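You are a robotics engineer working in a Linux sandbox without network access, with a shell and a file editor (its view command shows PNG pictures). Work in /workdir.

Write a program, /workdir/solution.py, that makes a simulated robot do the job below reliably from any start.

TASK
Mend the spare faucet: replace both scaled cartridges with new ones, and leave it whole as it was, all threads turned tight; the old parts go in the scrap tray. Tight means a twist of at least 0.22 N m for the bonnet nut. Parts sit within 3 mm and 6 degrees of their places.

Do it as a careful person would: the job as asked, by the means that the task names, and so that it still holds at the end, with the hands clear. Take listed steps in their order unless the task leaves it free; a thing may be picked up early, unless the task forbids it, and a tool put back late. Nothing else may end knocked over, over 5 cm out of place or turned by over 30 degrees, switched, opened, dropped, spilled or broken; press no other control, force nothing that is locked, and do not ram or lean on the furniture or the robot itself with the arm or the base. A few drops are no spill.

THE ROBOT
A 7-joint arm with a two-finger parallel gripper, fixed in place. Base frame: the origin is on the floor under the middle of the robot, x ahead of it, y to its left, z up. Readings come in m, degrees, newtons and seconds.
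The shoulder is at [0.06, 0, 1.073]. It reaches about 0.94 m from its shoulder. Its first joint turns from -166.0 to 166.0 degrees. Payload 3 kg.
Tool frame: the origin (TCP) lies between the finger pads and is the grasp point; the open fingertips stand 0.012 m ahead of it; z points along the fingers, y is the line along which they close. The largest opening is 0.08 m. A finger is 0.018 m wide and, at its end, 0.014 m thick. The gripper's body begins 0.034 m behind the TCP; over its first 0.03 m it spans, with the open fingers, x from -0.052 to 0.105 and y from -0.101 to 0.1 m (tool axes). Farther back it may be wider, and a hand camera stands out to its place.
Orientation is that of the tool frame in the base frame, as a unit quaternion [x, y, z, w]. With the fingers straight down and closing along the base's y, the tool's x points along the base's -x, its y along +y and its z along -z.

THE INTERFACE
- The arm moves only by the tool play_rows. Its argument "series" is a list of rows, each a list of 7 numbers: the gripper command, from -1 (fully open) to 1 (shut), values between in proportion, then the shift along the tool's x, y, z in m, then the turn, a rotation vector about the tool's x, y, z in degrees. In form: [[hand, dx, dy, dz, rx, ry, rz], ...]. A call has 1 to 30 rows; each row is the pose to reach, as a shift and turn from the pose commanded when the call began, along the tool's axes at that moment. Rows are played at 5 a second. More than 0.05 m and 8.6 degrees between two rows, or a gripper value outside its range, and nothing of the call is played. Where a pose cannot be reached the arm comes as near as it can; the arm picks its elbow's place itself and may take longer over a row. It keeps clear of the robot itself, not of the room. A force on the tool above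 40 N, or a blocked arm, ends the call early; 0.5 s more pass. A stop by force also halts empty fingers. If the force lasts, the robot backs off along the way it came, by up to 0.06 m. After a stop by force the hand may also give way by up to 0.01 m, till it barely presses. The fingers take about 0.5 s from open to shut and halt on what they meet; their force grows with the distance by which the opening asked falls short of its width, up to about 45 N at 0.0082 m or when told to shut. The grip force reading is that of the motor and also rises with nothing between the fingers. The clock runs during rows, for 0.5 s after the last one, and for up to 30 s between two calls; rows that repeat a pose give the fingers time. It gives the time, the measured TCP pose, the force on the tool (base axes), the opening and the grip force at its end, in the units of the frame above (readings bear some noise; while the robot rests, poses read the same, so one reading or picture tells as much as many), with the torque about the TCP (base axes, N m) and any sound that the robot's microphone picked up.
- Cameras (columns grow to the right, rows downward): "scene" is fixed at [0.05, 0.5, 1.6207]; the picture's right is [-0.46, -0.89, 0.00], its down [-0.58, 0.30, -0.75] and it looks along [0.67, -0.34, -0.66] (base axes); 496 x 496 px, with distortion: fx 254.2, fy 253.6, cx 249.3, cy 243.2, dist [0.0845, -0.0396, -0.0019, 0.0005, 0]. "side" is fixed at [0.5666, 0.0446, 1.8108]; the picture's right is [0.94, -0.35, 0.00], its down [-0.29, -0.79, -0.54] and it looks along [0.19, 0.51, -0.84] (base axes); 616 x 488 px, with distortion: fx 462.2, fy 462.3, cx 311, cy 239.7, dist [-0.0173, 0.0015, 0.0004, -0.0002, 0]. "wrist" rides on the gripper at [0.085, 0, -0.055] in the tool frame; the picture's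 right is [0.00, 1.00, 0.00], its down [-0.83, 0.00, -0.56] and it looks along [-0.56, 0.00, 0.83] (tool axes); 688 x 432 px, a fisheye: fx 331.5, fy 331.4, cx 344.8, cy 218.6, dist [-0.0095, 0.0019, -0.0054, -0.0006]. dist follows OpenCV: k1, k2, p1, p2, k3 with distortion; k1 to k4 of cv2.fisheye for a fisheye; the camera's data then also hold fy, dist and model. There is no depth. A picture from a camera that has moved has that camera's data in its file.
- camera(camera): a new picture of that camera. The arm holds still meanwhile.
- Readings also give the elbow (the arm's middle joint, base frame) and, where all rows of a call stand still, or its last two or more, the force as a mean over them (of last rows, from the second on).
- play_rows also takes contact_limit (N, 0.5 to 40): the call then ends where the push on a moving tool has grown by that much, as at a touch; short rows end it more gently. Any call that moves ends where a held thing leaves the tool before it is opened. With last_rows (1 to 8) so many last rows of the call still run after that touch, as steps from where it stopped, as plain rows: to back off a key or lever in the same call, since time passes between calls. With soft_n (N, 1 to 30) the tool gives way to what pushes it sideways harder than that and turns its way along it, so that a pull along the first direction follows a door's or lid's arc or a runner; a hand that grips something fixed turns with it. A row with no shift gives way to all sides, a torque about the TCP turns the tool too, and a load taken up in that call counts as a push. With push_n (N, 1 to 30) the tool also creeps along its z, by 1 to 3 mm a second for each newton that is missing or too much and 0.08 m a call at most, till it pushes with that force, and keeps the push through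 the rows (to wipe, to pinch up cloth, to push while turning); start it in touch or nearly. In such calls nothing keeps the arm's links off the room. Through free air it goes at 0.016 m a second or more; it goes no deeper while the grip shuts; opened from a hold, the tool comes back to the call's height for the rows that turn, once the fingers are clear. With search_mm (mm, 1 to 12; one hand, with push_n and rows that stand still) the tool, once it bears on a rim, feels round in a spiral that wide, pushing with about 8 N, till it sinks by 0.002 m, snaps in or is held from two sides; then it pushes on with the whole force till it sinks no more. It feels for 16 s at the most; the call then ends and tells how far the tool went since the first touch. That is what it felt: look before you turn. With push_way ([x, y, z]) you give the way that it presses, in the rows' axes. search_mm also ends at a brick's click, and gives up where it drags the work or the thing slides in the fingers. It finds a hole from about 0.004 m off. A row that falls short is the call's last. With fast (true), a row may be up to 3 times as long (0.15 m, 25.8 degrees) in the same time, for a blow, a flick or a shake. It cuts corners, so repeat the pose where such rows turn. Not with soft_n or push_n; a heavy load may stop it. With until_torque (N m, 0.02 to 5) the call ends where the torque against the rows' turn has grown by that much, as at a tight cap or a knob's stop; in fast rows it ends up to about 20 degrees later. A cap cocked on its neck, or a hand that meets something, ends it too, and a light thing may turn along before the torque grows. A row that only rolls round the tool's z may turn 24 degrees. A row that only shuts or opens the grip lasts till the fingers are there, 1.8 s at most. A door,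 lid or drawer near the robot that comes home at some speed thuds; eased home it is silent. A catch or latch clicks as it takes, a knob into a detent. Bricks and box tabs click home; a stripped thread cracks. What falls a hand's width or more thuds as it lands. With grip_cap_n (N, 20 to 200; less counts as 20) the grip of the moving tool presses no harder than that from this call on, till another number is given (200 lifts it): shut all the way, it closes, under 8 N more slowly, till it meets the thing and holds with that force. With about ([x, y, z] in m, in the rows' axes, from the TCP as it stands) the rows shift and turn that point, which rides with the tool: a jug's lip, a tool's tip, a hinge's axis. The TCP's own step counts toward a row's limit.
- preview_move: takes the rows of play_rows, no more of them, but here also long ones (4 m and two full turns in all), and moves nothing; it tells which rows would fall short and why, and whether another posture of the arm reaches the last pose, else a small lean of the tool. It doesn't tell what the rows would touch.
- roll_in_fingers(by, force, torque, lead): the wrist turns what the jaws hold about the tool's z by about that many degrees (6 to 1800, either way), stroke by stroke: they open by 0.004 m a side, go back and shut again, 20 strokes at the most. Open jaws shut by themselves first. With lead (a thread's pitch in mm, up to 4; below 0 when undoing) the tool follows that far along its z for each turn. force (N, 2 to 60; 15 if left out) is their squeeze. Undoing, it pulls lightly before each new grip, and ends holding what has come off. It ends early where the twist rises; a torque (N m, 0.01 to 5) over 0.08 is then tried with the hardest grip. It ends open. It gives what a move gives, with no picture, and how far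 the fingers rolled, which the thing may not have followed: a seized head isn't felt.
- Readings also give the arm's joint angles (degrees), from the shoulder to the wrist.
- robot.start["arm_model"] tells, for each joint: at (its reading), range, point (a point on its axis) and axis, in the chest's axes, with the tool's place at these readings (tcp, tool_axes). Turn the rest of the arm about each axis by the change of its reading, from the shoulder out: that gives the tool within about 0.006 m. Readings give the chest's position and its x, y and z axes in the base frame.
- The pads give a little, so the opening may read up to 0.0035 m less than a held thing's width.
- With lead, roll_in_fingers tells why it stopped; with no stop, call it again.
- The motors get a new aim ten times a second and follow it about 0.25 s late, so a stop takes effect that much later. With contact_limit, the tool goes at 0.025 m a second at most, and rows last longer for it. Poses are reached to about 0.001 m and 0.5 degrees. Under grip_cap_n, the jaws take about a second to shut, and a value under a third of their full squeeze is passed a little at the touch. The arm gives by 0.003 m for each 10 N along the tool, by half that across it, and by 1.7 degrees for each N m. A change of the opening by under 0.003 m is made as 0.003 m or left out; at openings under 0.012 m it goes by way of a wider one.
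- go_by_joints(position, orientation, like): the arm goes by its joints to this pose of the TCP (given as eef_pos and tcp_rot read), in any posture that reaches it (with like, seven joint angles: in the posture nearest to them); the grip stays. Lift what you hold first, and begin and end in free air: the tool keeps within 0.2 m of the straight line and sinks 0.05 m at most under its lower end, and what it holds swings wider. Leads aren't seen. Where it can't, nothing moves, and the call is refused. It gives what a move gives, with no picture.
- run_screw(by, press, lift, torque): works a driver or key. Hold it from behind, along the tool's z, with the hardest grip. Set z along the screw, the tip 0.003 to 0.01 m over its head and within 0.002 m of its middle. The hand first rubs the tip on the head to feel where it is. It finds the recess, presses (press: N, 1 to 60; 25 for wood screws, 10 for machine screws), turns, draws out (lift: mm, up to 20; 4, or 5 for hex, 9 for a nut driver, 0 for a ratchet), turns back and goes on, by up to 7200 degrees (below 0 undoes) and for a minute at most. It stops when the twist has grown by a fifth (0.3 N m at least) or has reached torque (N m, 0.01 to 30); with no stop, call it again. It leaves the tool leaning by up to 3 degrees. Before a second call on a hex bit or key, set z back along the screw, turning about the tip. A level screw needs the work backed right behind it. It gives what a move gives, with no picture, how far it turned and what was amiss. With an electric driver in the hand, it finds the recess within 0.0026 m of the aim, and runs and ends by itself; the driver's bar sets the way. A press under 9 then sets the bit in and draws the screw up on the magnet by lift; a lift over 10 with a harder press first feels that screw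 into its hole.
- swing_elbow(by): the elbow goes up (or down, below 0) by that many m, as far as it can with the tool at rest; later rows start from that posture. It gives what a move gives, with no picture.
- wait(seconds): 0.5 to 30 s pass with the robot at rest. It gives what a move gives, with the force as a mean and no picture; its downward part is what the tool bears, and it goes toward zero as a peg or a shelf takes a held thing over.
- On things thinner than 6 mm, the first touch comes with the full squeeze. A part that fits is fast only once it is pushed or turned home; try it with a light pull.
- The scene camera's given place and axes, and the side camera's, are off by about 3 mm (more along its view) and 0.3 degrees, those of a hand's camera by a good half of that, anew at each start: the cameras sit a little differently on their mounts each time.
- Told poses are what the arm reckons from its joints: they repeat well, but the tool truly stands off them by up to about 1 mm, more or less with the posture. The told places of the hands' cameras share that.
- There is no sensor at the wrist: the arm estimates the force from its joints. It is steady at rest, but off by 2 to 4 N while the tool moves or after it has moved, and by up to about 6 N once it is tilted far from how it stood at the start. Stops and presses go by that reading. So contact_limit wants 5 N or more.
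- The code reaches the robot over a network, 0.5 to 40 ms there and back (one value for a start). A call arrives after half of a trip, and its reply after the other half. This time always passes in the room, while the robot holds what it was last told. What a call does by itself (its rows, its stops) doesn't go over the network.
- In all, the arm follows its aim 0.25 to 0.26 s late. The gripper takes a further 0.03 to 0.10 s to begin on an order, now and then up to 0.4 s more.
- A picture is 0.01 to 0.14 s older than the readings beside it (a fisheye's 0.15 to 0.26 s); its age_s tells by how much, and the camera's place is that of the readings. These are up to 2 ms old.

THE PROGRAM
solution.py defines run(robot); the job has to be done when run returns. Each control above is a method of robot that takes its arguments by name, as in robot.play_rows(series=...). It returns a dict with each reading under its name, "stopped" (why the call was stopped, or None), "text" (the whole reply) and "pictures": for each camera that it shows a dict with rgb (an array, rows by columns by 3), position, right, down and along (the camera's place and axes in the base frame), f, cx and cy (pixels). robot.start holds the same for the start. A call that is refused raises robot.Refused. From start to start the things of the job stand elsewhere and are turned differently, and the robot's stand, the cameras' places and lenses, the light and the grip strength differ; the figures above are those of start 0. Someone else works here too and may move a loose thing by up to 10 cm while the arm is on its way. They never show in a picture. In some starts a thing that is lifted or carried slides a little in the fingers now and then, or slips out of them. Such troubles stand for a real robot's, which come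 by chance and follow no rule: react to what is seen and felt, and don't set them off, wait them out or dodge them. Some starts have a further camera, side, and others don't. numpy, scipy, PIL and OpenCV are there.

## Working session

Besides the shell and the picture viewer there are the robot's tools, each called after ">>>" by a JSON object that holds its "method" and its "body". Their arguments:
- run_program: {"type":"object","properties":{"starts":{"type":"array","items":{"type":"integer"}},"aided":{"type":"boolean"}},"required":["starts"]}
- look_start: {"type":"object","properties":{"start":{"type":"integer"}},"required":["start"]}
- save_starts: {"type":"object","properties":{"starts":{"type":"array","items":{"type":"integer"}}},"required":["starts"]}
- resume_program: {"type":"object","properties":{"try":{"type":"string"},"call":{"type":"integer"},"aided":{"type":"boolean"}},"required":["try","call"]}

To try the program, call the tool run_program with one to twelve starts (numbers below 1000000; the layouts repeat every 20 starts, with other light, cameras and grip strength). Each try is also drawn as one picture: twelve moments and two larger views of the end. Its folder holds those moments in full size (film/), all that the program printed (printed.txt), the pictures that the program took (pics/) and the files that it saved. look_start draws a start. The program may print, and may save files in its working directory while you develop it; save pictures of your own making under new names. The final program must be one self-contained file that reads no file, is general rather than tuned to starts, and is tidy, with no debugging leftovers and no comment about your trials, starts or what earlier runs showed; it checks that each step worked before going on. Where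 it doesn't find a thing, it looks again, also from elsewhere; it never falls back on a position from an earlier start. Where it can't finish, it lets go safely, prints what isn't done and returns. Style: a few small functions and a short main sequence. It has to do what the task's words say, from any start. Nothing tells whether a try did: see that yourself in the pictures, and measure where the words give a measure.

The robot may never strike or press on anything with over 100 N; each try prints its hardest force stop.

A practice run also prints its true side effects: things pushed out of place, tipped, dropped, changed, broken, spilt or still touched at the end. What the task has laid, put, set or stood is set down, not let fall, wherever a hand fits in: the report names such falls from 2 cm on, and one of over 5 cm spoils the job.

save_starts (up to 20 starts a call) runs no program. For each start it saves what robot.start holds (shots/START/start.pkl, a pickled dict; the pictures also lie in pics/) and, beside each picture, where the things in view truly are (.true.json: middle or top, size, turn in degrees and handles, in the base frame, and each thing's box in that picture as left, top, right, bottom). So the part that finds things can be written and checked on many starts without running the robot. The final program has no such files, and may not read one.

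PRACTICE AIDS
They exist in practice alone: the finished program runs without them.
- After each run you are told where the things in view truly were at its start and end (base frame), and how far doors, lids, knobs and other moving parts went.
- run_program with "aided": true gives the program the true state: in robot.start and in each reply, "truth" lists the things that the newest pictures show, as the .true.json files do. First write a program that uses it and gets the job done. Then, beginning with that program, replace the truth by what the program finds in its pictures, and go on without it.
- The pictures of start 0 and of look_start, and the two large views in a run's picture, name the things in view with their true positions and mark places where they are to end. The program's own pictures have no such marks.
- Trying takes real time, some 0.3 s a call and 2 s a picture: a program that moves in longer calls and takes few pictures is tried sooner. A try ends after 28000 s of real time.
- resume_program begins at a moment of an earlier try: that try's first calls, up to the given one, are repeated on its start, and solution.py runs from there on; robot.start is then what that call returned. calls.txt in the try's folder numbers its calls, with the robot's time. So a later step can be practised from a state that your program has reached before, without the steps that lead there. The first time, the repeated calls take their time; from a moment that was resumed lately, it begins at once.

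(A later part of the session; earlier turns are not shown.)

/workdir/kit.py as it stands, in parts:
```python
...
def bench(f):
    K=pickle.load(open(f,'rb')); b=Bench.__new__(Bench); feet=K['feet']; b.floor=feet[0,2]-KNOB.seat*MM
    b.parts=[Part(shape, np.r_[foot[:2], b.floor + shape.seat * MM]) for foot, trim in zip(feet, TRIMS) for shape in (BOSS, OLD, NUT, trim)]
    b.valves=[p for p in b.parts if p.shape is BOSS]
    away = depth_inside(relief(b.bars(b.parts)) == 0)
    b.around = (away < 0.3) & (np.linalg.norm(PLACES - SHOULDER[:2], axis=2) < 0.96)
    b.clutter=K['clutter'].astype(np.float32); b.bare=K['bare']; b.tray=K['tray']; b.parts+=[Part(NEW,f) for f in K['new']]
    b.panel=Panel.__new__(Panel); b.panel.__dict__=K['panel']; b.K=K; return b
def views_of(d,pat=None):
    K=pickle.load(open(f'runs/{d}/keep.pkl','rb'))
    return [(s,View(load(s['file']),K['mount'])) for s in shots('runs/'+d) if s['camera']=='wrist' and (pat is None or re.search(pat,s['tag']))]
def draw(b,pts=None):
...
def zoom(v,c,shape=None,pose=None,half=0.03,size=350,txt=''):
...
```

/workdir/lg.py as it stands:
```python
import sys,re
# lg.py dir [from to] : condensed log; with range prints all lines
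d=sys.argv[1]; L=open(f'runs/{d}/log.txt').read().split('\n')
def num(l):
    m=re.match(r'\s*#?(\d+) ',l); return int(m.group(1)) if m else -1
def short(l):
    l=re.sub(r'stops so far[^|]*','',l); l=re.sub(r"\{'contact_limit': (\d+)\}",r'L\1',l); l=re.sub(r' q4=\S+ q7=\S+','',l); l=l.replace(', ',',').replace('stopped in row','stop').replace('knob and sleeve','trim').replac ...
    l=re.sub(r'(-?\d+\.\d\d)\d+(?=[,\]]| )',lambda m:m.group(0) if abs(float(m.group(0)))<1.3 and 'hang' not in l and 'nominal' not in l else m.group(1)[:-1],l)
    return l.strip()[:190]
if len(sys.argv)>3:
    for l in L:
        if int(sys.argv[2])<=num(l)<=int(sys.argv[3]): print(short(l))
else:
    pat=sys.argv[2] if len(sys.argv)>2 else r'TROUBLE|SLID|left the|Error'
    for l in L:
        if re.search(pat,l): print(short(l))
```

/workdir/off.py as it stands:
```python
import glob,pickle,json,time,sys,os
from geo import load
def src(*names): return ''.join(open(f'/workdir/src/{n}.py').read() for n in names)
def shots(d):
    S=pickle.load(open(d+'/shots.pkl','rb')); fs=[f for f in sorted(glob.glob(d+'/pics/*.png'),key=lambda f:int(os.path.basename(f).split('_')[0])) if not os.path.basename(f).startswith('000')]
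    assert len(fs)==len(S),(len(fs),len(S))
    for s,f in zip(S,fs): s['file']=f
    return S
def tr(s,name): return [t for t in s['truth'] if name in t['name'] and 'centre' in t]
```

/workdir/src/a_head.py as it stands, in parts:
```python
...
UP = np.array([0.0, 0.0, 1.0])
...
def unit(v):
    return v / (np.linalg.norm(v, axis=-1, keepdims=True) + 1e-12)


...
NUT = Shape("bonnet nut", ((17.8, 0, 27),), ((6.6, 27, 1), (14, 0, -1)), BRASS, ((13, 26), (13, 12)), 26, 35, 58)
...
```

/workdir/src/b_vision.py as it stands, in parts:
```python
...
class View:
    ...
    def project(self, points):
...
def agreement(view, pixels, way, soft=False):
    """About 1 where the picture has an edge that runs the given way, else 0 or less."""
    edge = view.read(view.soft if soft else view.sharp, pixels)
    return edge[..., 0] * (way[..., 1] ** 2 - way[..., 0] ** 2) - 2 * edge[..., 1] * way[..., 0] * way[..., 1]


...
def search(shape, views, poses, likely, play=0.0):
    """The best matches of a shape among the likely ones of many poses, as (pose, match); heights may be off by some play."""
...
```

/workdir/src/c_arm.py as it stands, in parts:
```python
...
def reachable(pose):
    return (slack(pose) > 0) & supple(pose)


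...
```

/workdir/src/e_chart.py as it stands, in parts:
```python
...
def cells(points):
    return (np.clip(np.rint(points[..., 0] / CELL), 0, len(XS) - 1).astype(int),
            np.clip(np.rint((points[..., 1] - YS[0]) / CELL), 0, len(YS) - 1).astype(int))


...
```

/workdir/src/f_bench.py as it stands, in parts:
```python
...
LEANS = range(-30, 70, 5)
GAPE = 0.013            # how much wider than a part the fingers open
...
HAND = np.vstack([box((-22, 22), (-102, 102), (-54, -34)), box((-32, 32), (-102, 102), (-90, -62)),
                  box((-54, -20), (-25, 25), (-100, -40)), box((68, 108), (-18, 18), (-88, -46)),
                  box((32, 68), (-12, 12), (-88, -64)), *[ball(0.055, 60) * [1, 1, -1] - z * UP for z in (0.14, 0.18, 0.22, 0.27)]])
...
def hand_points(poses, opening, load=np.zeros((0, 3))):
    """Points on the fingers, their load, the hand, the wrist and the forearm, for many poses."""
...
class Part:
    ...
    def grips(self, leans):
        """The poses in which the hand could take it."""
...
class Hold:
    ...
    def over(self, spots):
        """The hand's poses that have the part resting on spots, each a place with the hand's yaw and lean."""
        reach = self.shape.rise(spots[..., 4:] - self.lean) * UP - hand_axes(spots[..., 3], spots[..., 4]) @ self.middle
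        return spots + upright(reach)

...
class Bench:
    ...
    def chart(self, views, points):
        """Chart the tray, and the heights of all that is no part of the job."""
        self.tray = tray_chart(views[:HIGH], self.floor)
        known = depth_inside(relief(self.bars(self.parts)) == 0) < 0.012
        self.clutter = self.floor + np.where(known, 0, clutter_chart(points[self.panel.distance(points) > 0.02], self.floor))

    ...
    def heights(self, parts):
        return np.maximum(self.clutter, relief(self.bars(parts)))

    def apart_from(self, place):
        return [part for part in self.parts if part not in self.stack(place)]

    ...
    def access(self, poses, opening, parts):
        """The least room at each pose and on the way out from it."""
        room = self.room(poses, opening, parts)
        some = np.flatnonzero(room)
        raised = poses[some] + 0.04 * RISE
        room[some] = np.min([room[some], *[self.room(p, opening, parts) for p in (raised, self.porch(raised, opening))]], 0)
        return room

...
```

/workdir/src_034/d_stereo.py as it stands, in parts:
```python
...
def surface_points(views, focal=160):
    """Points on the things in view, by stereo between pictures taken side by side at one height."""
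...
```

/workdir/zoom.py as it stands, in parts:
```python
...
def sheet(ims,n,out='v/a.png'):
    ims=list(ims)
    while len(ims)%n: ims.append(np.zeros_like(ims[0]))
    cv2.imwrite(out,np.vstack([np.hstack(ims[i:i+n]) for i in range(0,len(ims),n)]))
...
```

```bash
cd /workdir; python3 lg.py 036_start205 'TROUBLE|SLID|left the|Error|found' | head -30; echo; python3 lg.py 036_start208 'TROUBLE|SLID|left the|Error|found|force on|wind|turned|felt|top ' | head -30
```

```text
349 [699.2] offer bonnet nut n=12  p=[0.525,0.323,1.0238] yaw=143.3 lean=0.1 F=[0.5,0.7,-0.6] Mz=-0.09 w=0.0 gf=24.6 stop 8: the held thing left the tool; the commanded pose is now the measu
#349 [699] TROUBLE offer bonnet nut the part slipped out of the fingers
#376 [734] found bonnet nut [0.3842,0.3242,0.8533,-2.25,90.0,0.6837] [0.3842,0.2935,0.8559,-2.25,90.0,0.683] [0.6258,0.3802,0.8634,309.75,90.0,0.6345] [0.6258,0.3802,0.8626,129.75,90.0,0.544
#377 [765] TROUBLE grasp bonnet nut the hand has no room at the bonnet nut
#404 [799] found bonnet nut [0.626,0.38,0.863,309.75,90.0,0.6736] [0.384,0.2987,0.8536,-2.25,90.0,0.6065] [0.3842,0.3208,0.8533,-2.25,90.0,0.5664] [0.6262,0.3802,0.8619,129.0,90.0,0.5641]
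#405 [830] TROUBLE grasp bonnet nut the hand has no room at the bonnet nut
#432 [864] found bonnet nut [0.3837,0.3038,0.8495,-2.25,90.0,0.6954] [0.626,0.3797,0.863,309.0,90.0,0.6495] [0.6279,0.3791,0.86,308.25,90.0,0.6352] [0.627,0.3805,0.86,129.75,90.0,0.5671]
#433 [895] TROUBLE grasp bonnet nut the hand has no room at the bonnet nut
#460 [928] found bonnet nut [0.3839,0.3119,0.8495,-2.0,90.0,0.6946] [0.3837,0.3118,0.8488,-2.25,90.0,0.6886] [0.6267,0.3795,0.8619,309.0,90.0,0.6538] [0.6275,0.3802,0.8593,129.75,90.0,0.595]
#461 [960] TROUBLE grasp bonnet nut the hand has no room at the bonnet nut
#488 [993] found bonnet nut [0.3837,0.2938,0.8514,-2.25,90.0,0.6858] [0.3839,0.3109,0.8495,-2.0,90.0,0.68] [0.384,0.3338,0.8559,-2.25,90.0,0.6777] [0.6262,0.38,0.8615,309.0,90.0,0.6602]
#489 [1024] TROUBLE grasp bonnet nut the hand has no room at the bonnet nut

#152 [316] top new 0.0003
#201 [420] wind [0.17,0.19,0.24]
#211 [430] wind [0.39,0.3,0.37,0.2,0.28,0.23,0.23,0.16]
#216 [436] wind [0.0,0.02,-0.15]
#226 [447] wind [0.37,0.37,0.3,0.22,0.31,0.15,0.07,0.1]
#231 [454] wind [0.17,0.03,-0.07]
#236 [460] wind [0.11,0.01,0.0]
#241 [466] wind [-0.05,-0.03,-0.05]
#246 [471] wind [0.11,0.08,-0.07]
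#251 [477] wind [0.15,0.1,0.01]
#261 [488] wind [0.25,0.15,0.01,0.01,0.07,0.34,0.49,0.53]
#261 [488] turned 1143.0 [-0.25,0.01,0.53]
#286 [533] top hot trim -0.0002
#402 [749] top new 0.0005
#453 [851] wind [0.19,0.23,0.2]
#463 [862] wind [0.24,0.33,0.33,0.45,0.38,0.49,0.38,0.23]
#473 [872] wind [0.3,0.48,0.28,0.33,0.45,0.3,0.39,0.29]
#478 [879] wind [0.18,0.2,0.12]
#488 [890] wind [0.33,0.37,0.52,0.39,0.49,0.3,0.29,0.37]
#493 [897] wind [0.16,0.07,0.01]
#503 [908] wind [0.37,0.23,0.24,0.41,0.37,0.26,0.29,0.15]
#508 [914] wind [0.23,0.07,0.18]
#518 [925] wind [0.25,0.23,0.17,0.06,0.03,-0.06,0.2,0.33]
#528 [936] wind [0.3,0.2,0.16,0.08,0.08,0.07,0.34,0.51]
#533 [941] wind [0.2,0.12,0.01]
#538 [948] wind [0.21,0.09,0.14]
#543 [954] wind [0.12,0.11,0.05]
#548 [960] wind [0.18,0.17,0.05]
#553 [966] wind [0.22,0.11,0.12]
#558 [972] wind [0.15,0.16,0.1]
```

View /workdir/runs/036_start205/film.png

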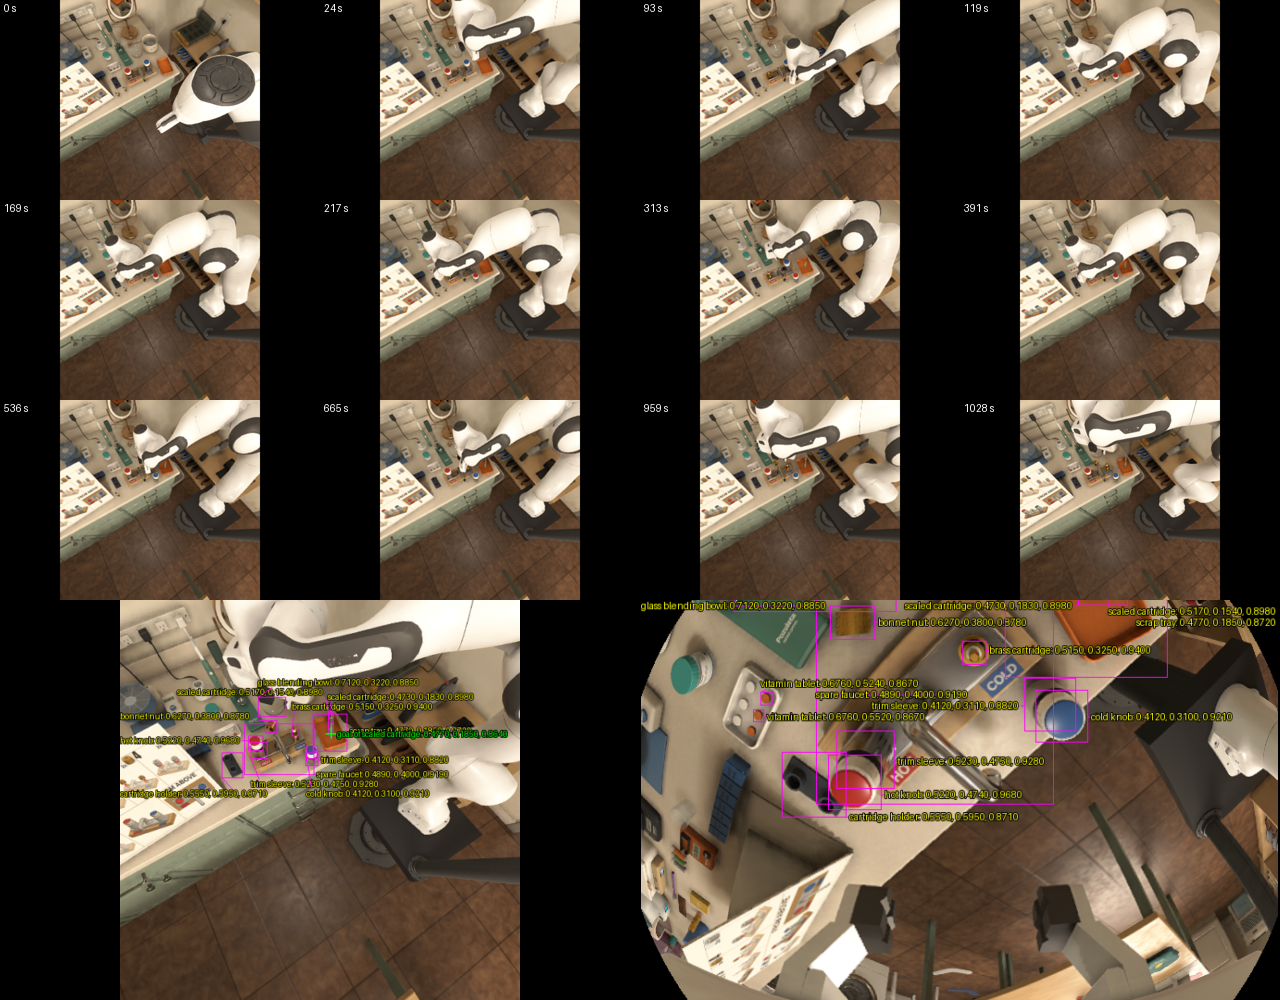

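```bash
cd /workdir; python3 lg.py 036_start208 'TROUBLE|SLID|left the|Error|found|force on|wind|turned|felt|top ' | tail -n +31 | head -20;  python3 lg.py 036_start208 160 212 | cut -c1-170
```

```text
#568 [982] wind [0.27,0.16,0.1,0.07,0.0,0.01,0.29,0.36]
#573 [988] wind [0.24,0.13,-0.03]
#578 [994] wind [0.09,0.01,0.05]
#583 [1000] wind [0.21,-0.01,0.04]
#588 [1006] wind [0.12,0.06,-0.03]
#593 [1012] wind [0.21,0.21,0.22]
#598 [1019] wind [0.18,0.12,0.1]
#603 [1025] wind [0.11,0.16,0.13]
#608 [1030] wind [0.18,0.11,0.05]
#613 [1036] wind [0.1,-0.01,-0.09]
#618 [1042] wind [-0.03,-0.01,-0.08]
#623 [1048] wind [0.16,0.05,0.0]
#628 [1054] wind [0.14,0.11,0.01]
#633 [1060] wind [0.09,0.07,-0.06]
#642 [1070] wind [0.12,0.06,0.29,0.31,0.4,0.43,0.51]
#642 [1070] turned 1170.4 [-0.16,-0.07,0.51]
643 [1070.7] screw n=1  p=[0.5021,0.4296,0.9455] yaw=113.0 lean=0.1 F=[-0.2,-0.1,0.1] Mz=-0.07 w=0.0483 gf=0.0 stop 1: the force on the tool passed its limit at 40 N (the readings are from a
#665 [1113] top cold trim 0.0001
160 [328.0] lift bonnet nut n=2 L35 p=[0.4209,0.6244,0.8975] yaw=61.2 lean=0.2 F=[0.3,0.0,-1.2] Mz=-0.27 w=0.0345 gf=31.2
161 [329.2] lift bonnet nut n=3  p=[0.4209,0.6246,0.9184] yaw=61.2 lean=0.2 F=[0.2,1.5,-2.4] Mz=-0.3 w=0.0345 gf=30.8
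#162 [329] nominal [0.4,0.0,13.1] 0.0 ERR [0.7,1.2,-0.7] t0
#162 [329] hang bonnet nut [1.6,0.1,-1.8,0.0] 1.0 1.0176
163 [333.1] offer bonnet nut n=14  p=[0.5483,0.5681,1.0285] yaw=91.1 lean=0.1 F=[-0.2,0.6,-0.8] Mz=-0.12 w=0.0345 gf=30.8
#164 [333] nominal [0.4,0.0,13.1] 0.0 ERR [0.4,0.7,-0.6] t0
#164 [333] hang bonnet nut [1.9,-0.0,-2.0,0.25] 0.9 0.9901
#164 [333] see valve body [0.5494,0.5685,0.9054,0.0,0.0] moved [-0.125,0.375] match 0.5292 ERR [0.4,-1.5,-0.4] t1
165 [334.6] offer bonnet nut n=2 L12 p=[0.5492,0.569,1.0164] yaw=91.8 lean=-0.4 F=[0.8,0.1,-0.1] Mz=-0.15 w=0.0345 gf=31.2
166 [338.6] offer bonnet nut n=7 L6 p=[0.5493,0.57,0.9493] yaw=91.2 lean=0.0 F=[0.2,2.5,2.6] Mz=-0.1 w=0.0345 gf=31.4 stop 6: TOUCH
167 [339.8] offer bonnet nut n=5 L6 p=[0.5493,0.57,0.9493] yaw=91.2 lean=0.0 F=[-1.2,0.2,2.7] Mz=-0.11 w=0.0345 gf=31.3 stop 3: TOUCH
#167 [340] gap [-0.1113,1.0941,5.3]
168 [341.3] screw n=5 {'until_torque': 0.45} p=[0.5513,0.5687,0.949] yaw=15.7 lean=-0.1 F=[2.5,-2.4,1.4] Mz=-0.16 w=0.0345 gf=31.0
169 [344.5] screw n=8  p=[0.5496,0.5702,0.9491] yaw=91.9 lean=0.2 F=[-1.9,0.0,0.4] Mz=-0.26 w=0.0354 gf=30.5
170 [346.4] screw n=5 {'until_torque': 0.45} p=[0.5515,0.5688,0.9489] yaw=15.6 lean=-0.1 F=[2.0,-0.9,-0.4] Mz=-0.16 w=0.0354 gf=30.7
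171 [349.3] screw n=8  p=[0.5495,0.5701,0.9489] yaw=91.9 lean=0.2 F=[0.2,0.1,0.7] Mz=-0.25 w=0.0345 gf=30.8
172 [351.2] screw n=5 {'until_torque': 0.45} p=[0.5511,0.5686,0.9485] yaw=15.7 lean=-0.1 F=[2.2,-1.9,0.5] Mz=-0.23 w=0.0345 gf=31.0
173 [354.4] screw n=8  p=[0.5495,0.5704,0.9475] yaw=91.6 lean=0.2 F=[0.8,0.2,0.8] Mz=-0.25 w=0.0354 gf=31.3
174 [356.3] screw n=5 {'until_torque': 0.45} p=[0.5515,0.5688,0.9473] yaw=15.9 lean=-0.1 F=[2.9,-0.9,0.8] Mz=-0.17 w=0.0354 gf=30.8
175 [359.1] screw n=8  p=[0.5496,0.57,0.9481] yaw=91.7 lean=0.0 F=[0.6,1.0,-0.3] Mz=-0.06 w=0.0348 gf=31.0
176 [360.6] screw n=5 {'until_torque': 0.45} p=[0.5509,0.5685,0.9477] yaw=15.5 lean=-0.3 F=[3.3,-0.7,1.8] Mz=-0.07 w=0.0345 gf=31.2
177 [363.6] screw n=8  p=[0.5495,0.57,0.9471] yaw=91.9 lean=0.0 F=[-0.3,0.1,0.1] Mz=-0.17 w=0.0354 gf=31.0
178 [365.1] screw n=5 {'until_torque': 0.45} p=[0.5513,0.5687,0.9467] yaw=15.9 lean=-0.2 F=[2.8,-0.3,0.0] Mz=-0.16 w=0.0354 gf=30.9
179 [368.1] screw n=8  p=[0.5494,0.5703,0.9468] yaw=91.6 lean=0.1 F=[0.1,0.5,-0.3] Mz=-0.07 w=0.0348 gf=31.0
180 [369.7] screw n=5 {'until_torque': 0.45} p=[0.551,0.5688,0.9464] yaw=15.5 lean=-0.2 F=[2.7,-2.2,0.6] Mz=-0.23 w=0.0345 gf=31.0
181 [372.0] screw n=8  p=[0.5499,0.57,0.947] yaw=91.9 lean=-0.1 F=[0.3,1.8,0.7] Mz=-0.14 w=0.0354 gf=30.3
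182 [373.5] screw n=5 {'until_torque': 0.45} p=[0.5513,0.5686,0.9463] yaw=15.7 lean=-0.1 F=[2.1,-1.3,0.4] Mz=-0.2 w=0.0354 gf=31.4
183 [376.8] screw n=8  p=[0.5497,0.5705,0.946] yaw=91.8 lean=-0.1 F=[0.8,0.4,-0.4] Mz=-0.07 w=0.0348 gf=31.1
184 [378.3] screw n=5 {'until_torque': 0.45} p=[0.5513,0.5687,0.9458] yaw=15.9 lean=-0.3 F=[3.5,-1.6,-0.7] Mz=-0.14 w=0.0345 gf=30.1
185 [380.7] screw n=8  p=[0.5497,0.5703,0.9458] yaw=91.3 lean=0.0 F=[-0.6,-0.6,0.6] Mz=-0.13 w=0.0354 gf=31.1
186 [382.2] screw n=5 {'until_torque': 0.45} p=[0.5517,0.5687,0.9453] yaw=16.1 lean=-0.2 F=[4.6,0.5,0.3] Mz=-0.13 w=0.0354 gf=30.8
187 [385.9] screw n=8  p=[0.5497,0.5703,0.9452] yaw=91.6 lean=0.0 F=[0.3,0.7,0.7] Mz=-0.18 w=0.0348 gf=30.9
188 [387.4] screw n=5 {'until_torque': 0.45} p=[0.551,0.5686,0.945] yaw=15.9 lean=-0.2 F=[2.5,-2.6,0.1] Mz=-0.19 w=0.0345 gf=30.1
189 [391.1] screw n=8  p=[0.5498,0.5704,0.9447] yaw=91.8 lean=0.0 F=[0.8,0.4,0.4] Mz=-0.2 w=0.0354 gf=30.8
190 [392.6] screw n=5 {'until_torque': 0.45} p=[0.5517,0.5686,0.9442] yaw=15.9 lean=-0.2 F=[1.6,-0.1,0.0] Mz=-0.08 w=0.0354 gf=30.9
191 [395.6] screw n=8  p=[0.5494,0.5703,0.9444] yaw=91.5 lean=0.1 F=[1.0,0.8,0.0] Mz=-0.08 w=0.0348 gf=30.7
192 [398.9] screw n=14 {'until_torque': 0.25} p=[0.5512,0.5693,0.9441] yaw=28.0 lean=-0.2 F=[4.3,1.5,0.1] Mz=-0.11 w=0.0345 gf=30.7
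193 [401.8] screw n=7  p=[0.5498,0.5697,0.9445] yaw=91.6 lean=0.0 F=[0.5,-0.7,2.1] Mz=-0.24 w=0.0348 gf=30.4
194 [406.3] screw n=14 {'until_torque': 0.25} p=[0.5509,0.5691,0.9442] yaw=28.2 lean=-0.1 F=[2.5,-1.4,2.4] Mz=-0.1 w=0.0348 gf=31.1
195 [409.9] screw n=7  p=[0.5496,0.5702,0.9436] yaw=91.1 lean=0.1 F=[1.1,2.3,0.9] Mz=-0.06 w=0.0351 gf=31.0
196 [413.2] screw n=14 {'until_torque': 0.25} p=[0.5509,0.569,0.943] yaw=28.4 lean=0.1 F=[1.6,-2.8,1.1] Mz=0.03 w=0.0345 gf=29.4
197 [416.2] screw n=7  p=[0.5496,0.57,0.9438] yaw=91.1 lean=0.1 F=[-0.3,-0.5,0.6] Mz=-0.22 w=0.0348 gf=30.6
198 [417.2] screw n=14 {'until_torque': 0.25} p=[0.5497,0.5696,0.9438] yaw=86.6 lean=0.1 F=[-1.1,1.1,-0.3] Mz=-0.26 w=0.0345 gf=31.3 stop 3: the torque grew by the amount
199 [418.1] screw n=2  p=[0.5497,0.5696,0.9438] yaw=85.4 lean=0.2 F=[0.6,1.6,0.1] Mz=0.17 w=0.0345 gf=30.7
200 [419.0] screw n=2  p=[0.5498,0.5696,0.9438] yaw=83.5 lean=0.2 F=[0.8,2.4,0.3] Mz=0.19 w=0.0345 gf=31.1
201 [419.9] screw n=2  p=[0.5498,0.5696,0.9438] yaw=81.7 lean=0.2 F=[0.7,-0.5,0.7] Mz=0.24 w=0.0345 gf=30.8
#201 [420] wind [0.17,0.19,0.24]
202 [421.7] screw n=5  p=[0.5497,0.5699,0.9442] yaw=90.3 lean=0.2 F=[0.4,0.9,0.6] Mz=-0.1 w=0.0351 gf=31.1
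203 [422.9] screw n=14 {'until_torque': 0.25} p=[0.5496,0.5697,0.9444] yaw=81.1 lean=0.2 F=[0.6,-0.9,1.1] Mz=-0.36 w=0.0345 gf=29.2 stop 3: the torque grew by the amount 
204 [423.8] screw n=2  p=[0.5497,0.5697,0.9444] yaw=80.5 lean=0.1 F=[1.6,-0.5,0.7] Mz=0.39 w=0.0345 gf=29.0
205 [424.7] screw n=2  p=[0.5497,0.5698,0.9444] yaw=78.6 lean=0.1 F=[1.1,-0.1,0.6] Mz=0.3 w=0.0345 gf=28.7
206 [425.6] screw n=2  p=[0.5497,0.5697,0.9444] yaw=76.6 lean=0.1 F=[1.0,1.0,-0.2] Mz=0.37 w=0.0345 gf=29.4
207 [426.6] screw n=2  p=[0.5498,0.5697,0.9444] yaw=74.5 lean=0.1 F=[0.5,-0.3,0.1] Mz=0.2 w=0.0348 gf=29.8
208 [427.5] screw n=2  p=[0.5499,0.5697,0.9444] yaw=72.4 lean=0.1 F=[0.5,1.3,1.0] Mz=0.28 w=0.0348 gf=29.7
209 [428.4] screw n=2  p=[0.5499,0.5697,0.9444] yaw=70.4 lean=0.1 F=[1.2,0.6,-0.9] Mz=0.23 w=0.0351 gf=31.5
210 [429.4] screw n=2  p=[0.5499,0.5697,0.9444] yaw=68.4 lean=0.1 F=[0.8,0.6,0.0] Mz=0.23 w=0.0351 gf=30.9
211 [430.3] screw n=2  p=[0.5499,0.5696,0.9444] yaw=66.5 lean=0.1 F=[1.1,0.4,-0.4] Mz=0.16 w=0.0354 gf=31.2
#211 [430] wind [0.39,0.3,0.37,0.2,0.28,0.23,0.23,0.16]
212 [432.6] screw n=6  p=[0.5495,0.5701,0.9447] yaw=90.5 lean=0.1 F=[-0.6,-0.7,1.0] Mz=-0.04 w=0.0354 gf=30.7
```

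```bash
cd /workdir; python3 lg.py 036_start208 632 648 | cut -c1-200; grep '^643 ' runs/036_start208/log.txt | cut -c150-600; cat > t31.py <<'EOF'
import re,glob,numpy as np
for f in sorted(glob.glob('runs/03[146]*/log.txt')):
    base=[];reg=[];W=[]
    for l in open(f):
        m=re.search(r"\] screw n=(\d+) (.*?) p=.*Mz=(\S+) w=(\S+) gf=(\S+)",l)
        if m:
            if 'until' in m[2] and 'stopped' not in l: base.append(float(m[3]))
            elif 'until' not in m[2] and int(m[1])>3: reg.append(float(m[3]))
            gf=m[5]
        if ' wind ' in l: W.append(l.split('wind')[1].strip())
        if ' turned ' in l:
            print(f[5:17],'gf',gf,'base %.2f+-%.2f reg %.2f+-%.2f'%(np.median(base),np.std(base),np.median(reg),np.std(reg)),l.split('turned')[1].split()[0][:5],len(W),' '.join(W[:2]).replace(' ','')[:110]); base=[];reg=[];W=[]
EOF
python3 t31.py
```

```text
632 [1059.1] screw n=2  p=[0.5023,0.4285,0.9457] yaw=122.8 lean=0.4 F=[0.7,0.6,-0.3] Mz=0.07 w=0.0345 gf=29.4
633 [1060.1] screw n=2  p=[0.5025,0.4284,0.9457] yaw=120.7 lean=0.4 F=[-0.7,-0.8,-0.5] Mz=-0.06 w=0.0345 gf=29.1
#633 [1060] wind [0.09,0.07,-0.06]
634 [1062.5] screw n=5  p=[0.5019,0.4282,0.9457] yaw=127.5 lean=0.4 F=[-1.2,-1.5,1.7] Mz=-0.03 w=0.0351 gf=31.6
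635 [1063.4] screw n=13 {'until_torque': 0.25} p=[0.502,0.4283,0.9457] yaw=125.4 lean=0.3 F=[0.0,0.7,1.2] Mz=-0.33 w=0.0345 gf=29.6 stop 2: the torque grew by the amount asked; the commanded
636 [1064.3] screw n=2  p=[0.502,0.4284,0.9457] yaw=124.2 lean=0.3 F=[0.8,-1.5,-0.1] Mz=0.12 w=0.0348 gf=30.2
637 [1065.3] screw n=2  p=[0.5021,0.4285,0.9457] yaw=122.3 lean=0.3 F=[1.9,1.0,0.5] Mz=0.06 w=0.0345 gf=28.6
638 [1066.2] screw n=2  p=[0.5023,0.4285,0.9458] yaw=120.7 lean=0.3 F=[1.9,0.0,-0.3] Mz=0.29 w=0.0342 gf=28.6
639 [1067.2] screw n=2  p=[0.5024,0.4287,0.9459] yaw=118.7 lean=0.2 F=[0.4,2.3,-1.1] Mz=0.31 w=0.0342 gf=27.9
640 [1068.1] screw n=2  p=[0.5024,0.4289,0.9459] yaw=117.1 lean=0.2 F=[3.2,3.5,0.0] Mz=0.4 w=0.0342 gf=28.0
641 [1069.0] screw n=2  p=[0.5024,0.4292,0.9459] yaw=115.2 lean=0.1 F=[2.0,2.5,0.8] Mz=0.43 w=0.0342 gf=28.5
642 [1069.9] screw n=2  p=[0.5025,0.4295,0.9456] yaw=113.1 lean=0.2 F=[2.9,3.3,0.5] Mz=0.51 w=0.0342 gf=28.8
#642 [1070] wind [0.12,0.06,0.29,0.31,0.4,0.43,0.51]
#642 [1070] turned 1170.4 [-0.16,-0.07,0.51]
643 [1070.7] screw n=1  p=[0.5021,0.4296,0.9455] yaw=113.0 lean=0.1 F=[-0.2,-0.1,0.1] Mz=-0.07 w=0.0483 gf=0.0 stop 1: the force on the tool passed its limit at 40 N (the readings are from a
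644 [1072.2] screw n=5  p=[0.502,0.43,1.0021] yaw=113.0 lean=0.1 F=[0.0,1.3,-0.5] Mz=-0.19 w=0.0486 gf=0.2
645 [1073.1] grasp cold trim n=1  p=[0.5021,0.43,1.0021] yaw=113.0 lean=0.1 F=[0.0,1.3,-0.4] Mz=-0.2 w=0.0606 gf=0.1
#645 [1073] grip cold trim [0.4125,0.355,0.9069,13.8,0.0] 4
646 [1079.7] grasp cold trim n=22  p=[0.4123,0.3552,0.9638] yaw=14.0 lean=-0.2 F=[1.1,0.6,1.9] Mz=0.06 w=0.0606 gf=0.1
#647 [1080] see cold trim [0.4119,0.3551,0.8594,13.8,0.0] moved [-0.5625,0.125] match 0.8561 ERR [-0.1,-0.9,0.4] t0
648 [1080.9] grasp cold trim n=2 L12 p=[0.4119,0.3547,0.9561] yaw=13.7 lean=-0.0 F=[-0.3,0.9,2.1] Mz=-0.07 w=0.0606 gf=0.0
: the force on the tool passed its limit at 40 N (the readings are from after the stop); the commanded pose is now the measured one
031_start102 gf 34.3 base 0.01+-0.05 reg 0.02+-0.06 1095. 2 [0.11,0.08,0.08][0.39,0.41,0.57,0.65]
031_start102 gf 35.9 base 0.03+-0.05 reg 0.03+-0.05 1176. 1 [0.31,0.42,0.51]
031_start112 gf 41.1 base 0.05+-0.08 reg -0.04+-0.08 1085. 3 [0.1,0.16,0.15][0.03,0.12,-0.03]
034_start200 gf 32.4 base 0.08+-0.06 reg 0.04+-0.10 1091. 2 [0.1,0.17,0.18][0.44,0.45]
034_start201 gf 32.1 base 0.01+-0.09 reg 0.06+-0.06 1092. 2 [0.14,0.23,0.05][0.64]
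034_start201 gf 31.8 base -0.05+-0.08 reg -0.10+-0.08 1103. 2 [0.05,0.04,-0.12][0.41,0.45,0.55]
034_start203 gf 37.3 base 0.09+-0.08 reg 0.04+-0.07 1092. 2 [0.46,0.23,0.37,0.43,0.32,0.16,0.03,-0.11][0.48,0.49]
034_start204 gf 29.9 base -0.06+-0.09 reg -0.07+-0.08 1084. 11 [0.19,0.11,0.03][-0.07,-0.15,-0.02]
034_start204 gf 29.6 base -0.05+-0.07 reg -0.03+-0.09 1091. 2 [0.29,0.35,0.34,0.32,0.36,0.46,0.31,0.24][0.46,0.45]
034_start206 gf 37.0 base -0.01+-0.06 reg 0.00+-0.05 1114. 1 [0.47,0.58]
034_start206 gf 37.3 base 0.01+-0.05 reg -0.04+-0.06 1103. 3 [0.27,0.23,0.29,0.33,0.22,0.19,0.18,0.33][0.38,0.49,0.31,0.37,0.36,0.31,0.22,0.2]
034_start207 gf 26.8 base -0.03+-0.11 reg -0.01+-0.09 1122. 2 [0.44,0.34,0.33,0.13,0.14,0.25,-0.12,0.08][0.5,0.56]
034_start208 gf 30.9 base -0.12+-0.08 reg -0.16+-0.05 1095. 9 [0.35,0.28,0.13,0.1,0.11,0.06,0.08,0.05][0.15,0.15,0.09]
034_start210 gf 28.2 base -0.06+-0.05 reg -0.05+-0.09 1106. 3 [0.04,0.07,0.01][0.09,0.29,0.27,0.45,0.41,0.33,0.34,0.22]
034_start210 gf 28.2 base -0.02+-0.09 reg -0.06+-0.10 1089. 18 [0.03,-0.03,-0.03][0.08,0.05,0.07]
034_start212 gf 38.6 base 0.00+-0.05 reg -0.04+-0.05 1120. 1 [0.33,0.35,0.4,0.4,0.63]
036_start205 gf 34.3 base -0.12+-0.08 reg -0.10+-0.10 1103. 1 [0.31,0.34,0.52,0.55]
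036_start208 gf 31.3 base -0.16+-0.07 reg -0.16+-0.07 1143. 10 [0.17,0.19,0.24][0.39,0.3,0.37,0.2,0.28,0.23,0.23,0.16]
036_start208 gf 28.8 base -0.05+-0.09 reg -0.08+-0.07 1170. 31 [0.19,0.23,0.2][0.24,0.33,0.33,0.45,0.38,0.49,0.38,0.23]
```

```bash
cd /workdir; cat > t32.py <<'EOF'
from kit import *
d='036_start205'; SV=views_of(d); b=bench(f'runs/{d}/keep.pkl'); b.views=[v for s,v in SV[:12]]
R=[(s,v) for s,v in SV if s['tag']=='recover']; V=[v for s,v in R[12:24]]
for t in R[12][0]['truth']:
    if 'centre' in t: print(t['name'],t['centre'],t.get('tilt'),t.get('yaw'))
P=b.parts; fl=b.floor
trim=P[3]; trim.foot=np.array([.412,.311,fl]); nut=P[2]; nut.foot=np.array([.626,.38,fl]); nut.tilt=90; nut.heading=309.75; nut.yaw=140
P[1].foot=np.array([.517,.154,fl]); P[5].foot=np.array([.473,.183,fl]); P[8].foot=P[0].foot.copy(); P[9].foot=P[4].foot.copy()
b.chart(V,surface_points(V[:8]))
poses=nut.grips(LEANS[1:]); room=b.access(poses,nut.width+GAPE,b.apart_from(nut.foot)); print(np.bincount(room))
ok=reachable(poses); Q=poses[ok]; pts=hand_points(Q,nut.width+GAPE); h=b.heights(b.apart_from(nut.foot)); over=pts[...,2]-h[cells(pts)]
k=np.argsort(-over.min(1))[:10]
for q in k: print(Q[q],'over %.3f pt %d'%(over[q].min(),over[q].argmin()),pts[q,over[q].argmin()])
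print(len(HAND),pts.shape)
im=draw(b,pts[k[0]][pts[k[0],:,2]<b.floor+0.07])
z=[zoom(V[i],nut.middle,NUT,nut.pose,half=.09,size=575) for i in (6,8)]
cv2.imwrite('v/a.png',np.hstack([im,*z]))
EOF
python3 t32.py
```

```text
spare faucet [0.489, 0.4, 0.919] 0 -93.0
brass cartridge [0.523, 0.473, 0.94] 0 -70.0
trim sleeve [0.523, 0.475, 0.928] 0 -91.0
brass cartridge [0.515, 0.325, 0.94] 1 37.0
trim sleeve [0.412, 0.311, 0.882] 0 -77.0
hot knob [0.522, 0.474, 0.968] 0 -92.0
bonnet nut [0.627, 0.38, 0.878] 90 40.0
cold knob [0.412, 0.31, 0.921] 0 -77.0
scaled cartridge [0.473, 0.183, 0.898] 0 -75.0
scaled cartridge [0.517, 0.154, 0.898] 0 -170.0
scrap tray [0.477, 0.185, 0.872] 0 -102.0
[266]
[  0.634   0.37    0.879 -50.25    5.   ] over -0.011 pt 1349 [0.606 0.344 0.866]
[  0.634   0.37    0.879 129.75   -5.   ] over -0.011 pt 1299 [0.606 0.344 0.866]
[  0.63    0.375   0.879 129.75   -5.   ] over -0.011 pt 1297 [0.608 0.353 0.866]
[  0.63    0.375   0.879 -50.25    5.   ] over -0.011 pt 1347 [0.608 0.353 0.866]
[  0.63    0.375   0.879 129.75   10.   ] over -0.011 pt 1291 [0.605 0.356 0.866]
[  0.634   0.37    0.879 -50.25   20.   ] over -0.011 pt 1349 [0.604 0.347 0.866]
[  0.634   0.37    0.879 129.75    5.   ] over -0.012 pt 1287 [0.599 0.353 0.866]
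[  0.634   0.37    0.879 -50.25   -5.   ] over -0.012 pt 1361 [0.599 0.353 0.866]
[  0.634   0.37    0.879 -50.25   25.   ] over -0.012 pt 1285 [0.661 0.387 0.863]
[  0.63    0.375   0.879 -50.25   20.   ] over -0.013 pt 1343 [0.604 0.346 0.864]
1282 (70, 1744, 3)
```

View /workdir/v/a.png

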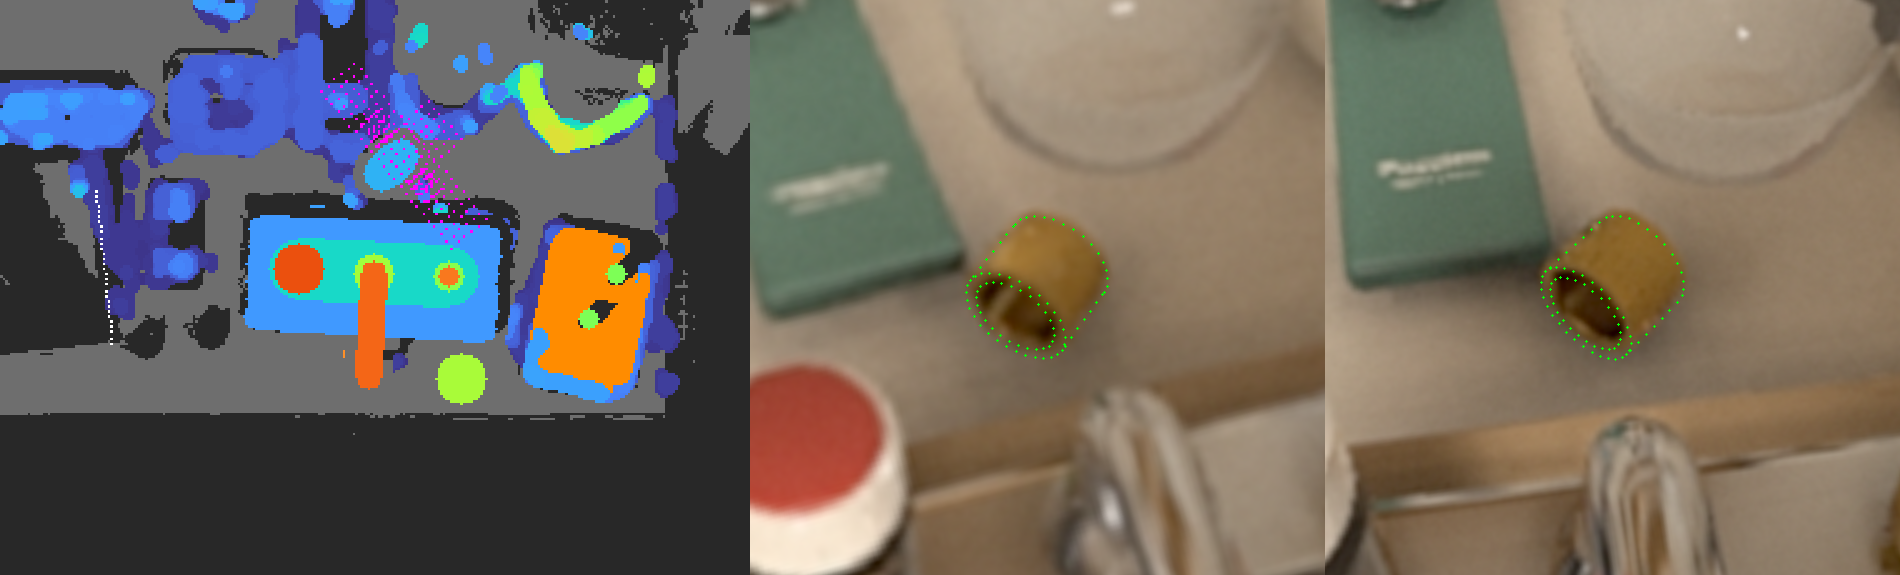

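```bash
cd /workdir; cat > t33.py <<'EOF'
from kit import *
for d in ('034_start209','034_start205','031_start101'):
    S=shots('runs/'+d); seen=set()
    for s in S[::-1][:12]:
        for t in s['truth']:
            if 'centre' in t and t.get('tilt',0)>5 and t['name'] not in seen: seen.add(t['name']); print(d,{k:v for k,v in t.items() if k!='box'})
print([ {k:v for k,v in t.items() if k!='box'} for t in S[3]['truth'] if t['name'] in('spare faucet','cold knob')])
ims=[]
for d in ('036_start205','036_start208'):
    SV=views_of(d); b=bench(f'runs/{d}/keep.pkl'); V=[v for s,v in SV[:12]]
    cold,hot=(v.foot for v in b.valves); al=unit(hot-cold); mid=(hot+cold)/2; bk=np.cross(al,UP)
    # board edges: search for horizontal lines
    def line(a0,b0,a1,b1,z): return np.linspace(mid+a0*al+b0*bk,mid+a1*al+b1*bk,40)*[1,1,0]+[0,0,b.floor+z]
    def sc(L): 
        r=[]
        for v in V:
            p=v.project(L); r.append(agreement(v,p[None],unit(np.gradient(p,axis=0))[None]).mean())
        return np.mean(r)
    for name,f,rng in (('front',lambda u,z:line(-.11,u,.11,u,z),np.arange(-.08,-.04,.001)),('back',lambda u,z:line(-.11,u,.11,u,z),np.arange(.035,.07,.001)),('cold end',lambda u,z:line(u,-.05,u,.04,z),np.arange(-.14,-.1,.001)),('hot end',lambda u,z:line(u,-.05,u,.04,z),np.arange(.1,.14,.001))):
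        R=sorted([(sc(f(u,z)),u,z) for u in rng for z in np.arange(0,.036,.002)],reverse=True)[:5]; print(d,name,np.round(R,3).tolist())
    ims+=[zoom(V[i],mid-0.03*UP,half=.15,size=620) for i in (0,7,10)]
sheet(ims,3)
EOF
python3 t33.py
```

```text
034_start209 {'name': 'brass cartridge', 'centre': [0.509, 0.511, 0.869], 'size': [0.018, 0.018, 0.068], 'yaw': 64.0, 'tilt': 90, 'foot_top_z': [0.856, 0.881]}
034_start205 {'name': 'bonnet nut', 'centre': [0.445, 0.465, 0.878], 'size': [0.036, 0.036, 0.027], 'yaw': -97.0, 'tilt': 90, 'foot_top_z': [0.857, 0.899]}
[{'name': 'spare faucet', 'centre': [0.539, 0.362, 0.919], 'size': [0.25, 0.169, 0.118], 'yaw': -99.0, 'tilt': 0, 'foot_top_z': [0.86, 0.978]}, {'name': 'cold knob', 'centre': [0.557, 0.283, 0.968], 'size': [0.044, 0.044, 0.034], 'yaw': -99.0, 'tilt': 0, 'foot_top_z': [0.951, 0.985]}]
036_start205 front [[0.826, -0.052, 0.032], [0.73, -0.052, 0.03], [0.715, -0.052, 0.034], [0.697, -0.053, 0.034], [0.678, -0.051, 0.028]]
036_start205 back [[0.552, 0.055, 0.03], [0.526, 0.055, 0.028], [0.491, 0.054, 0.032], [0.479, 0.056, 0.028], [0.474, 0.054, 0.03]]
036_start205 cold end [[0.662, -0.124, 0.03], [0.633, -0.124, 0.032], [0.576, -0.124, 0.028], [0.558, -0.125, 0.028], [0.539, -0.125, 0.03]]
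036_start205 hot end [[0.454, 0.125, 0.028], [0.452, 0.125, 0.03], [0.448, 0.124, 0.03], [0.441, 0.124, 0.032], [0.403, 0.126, 0.026]]
036_start208 front [[0.514, -0.052, 0.032], [0.483, -0.052, 0.034], [0.468, -0.053, 0.034], [0.412, -0.052, 0.03], [0.409, -0.051, 0.028]]
036_start208 back [[0.494, 0.056, 0.028], [0.477, 0.055, 0.03], [0.459, 0.054, 0.032], [0.454, 0.056, 0.026], [0.44, 0.055, 0.028]]
036_start208 cold end [[0.749, -0.124, 0.03], [0.696, -0.124, 0.032], [0.695, -0.125, 0.03], [0.685, -0.124, 0.028], [0.652, -0.125, 0.028]]
036_start208 hot end [[0.662, 0.125, 0.03], [0.628, 0.124, 0.032], [0.622, 0.125, 0.028], [0.614, 0.126, 0.028], [0.591, 0.124, 0.03]]
```

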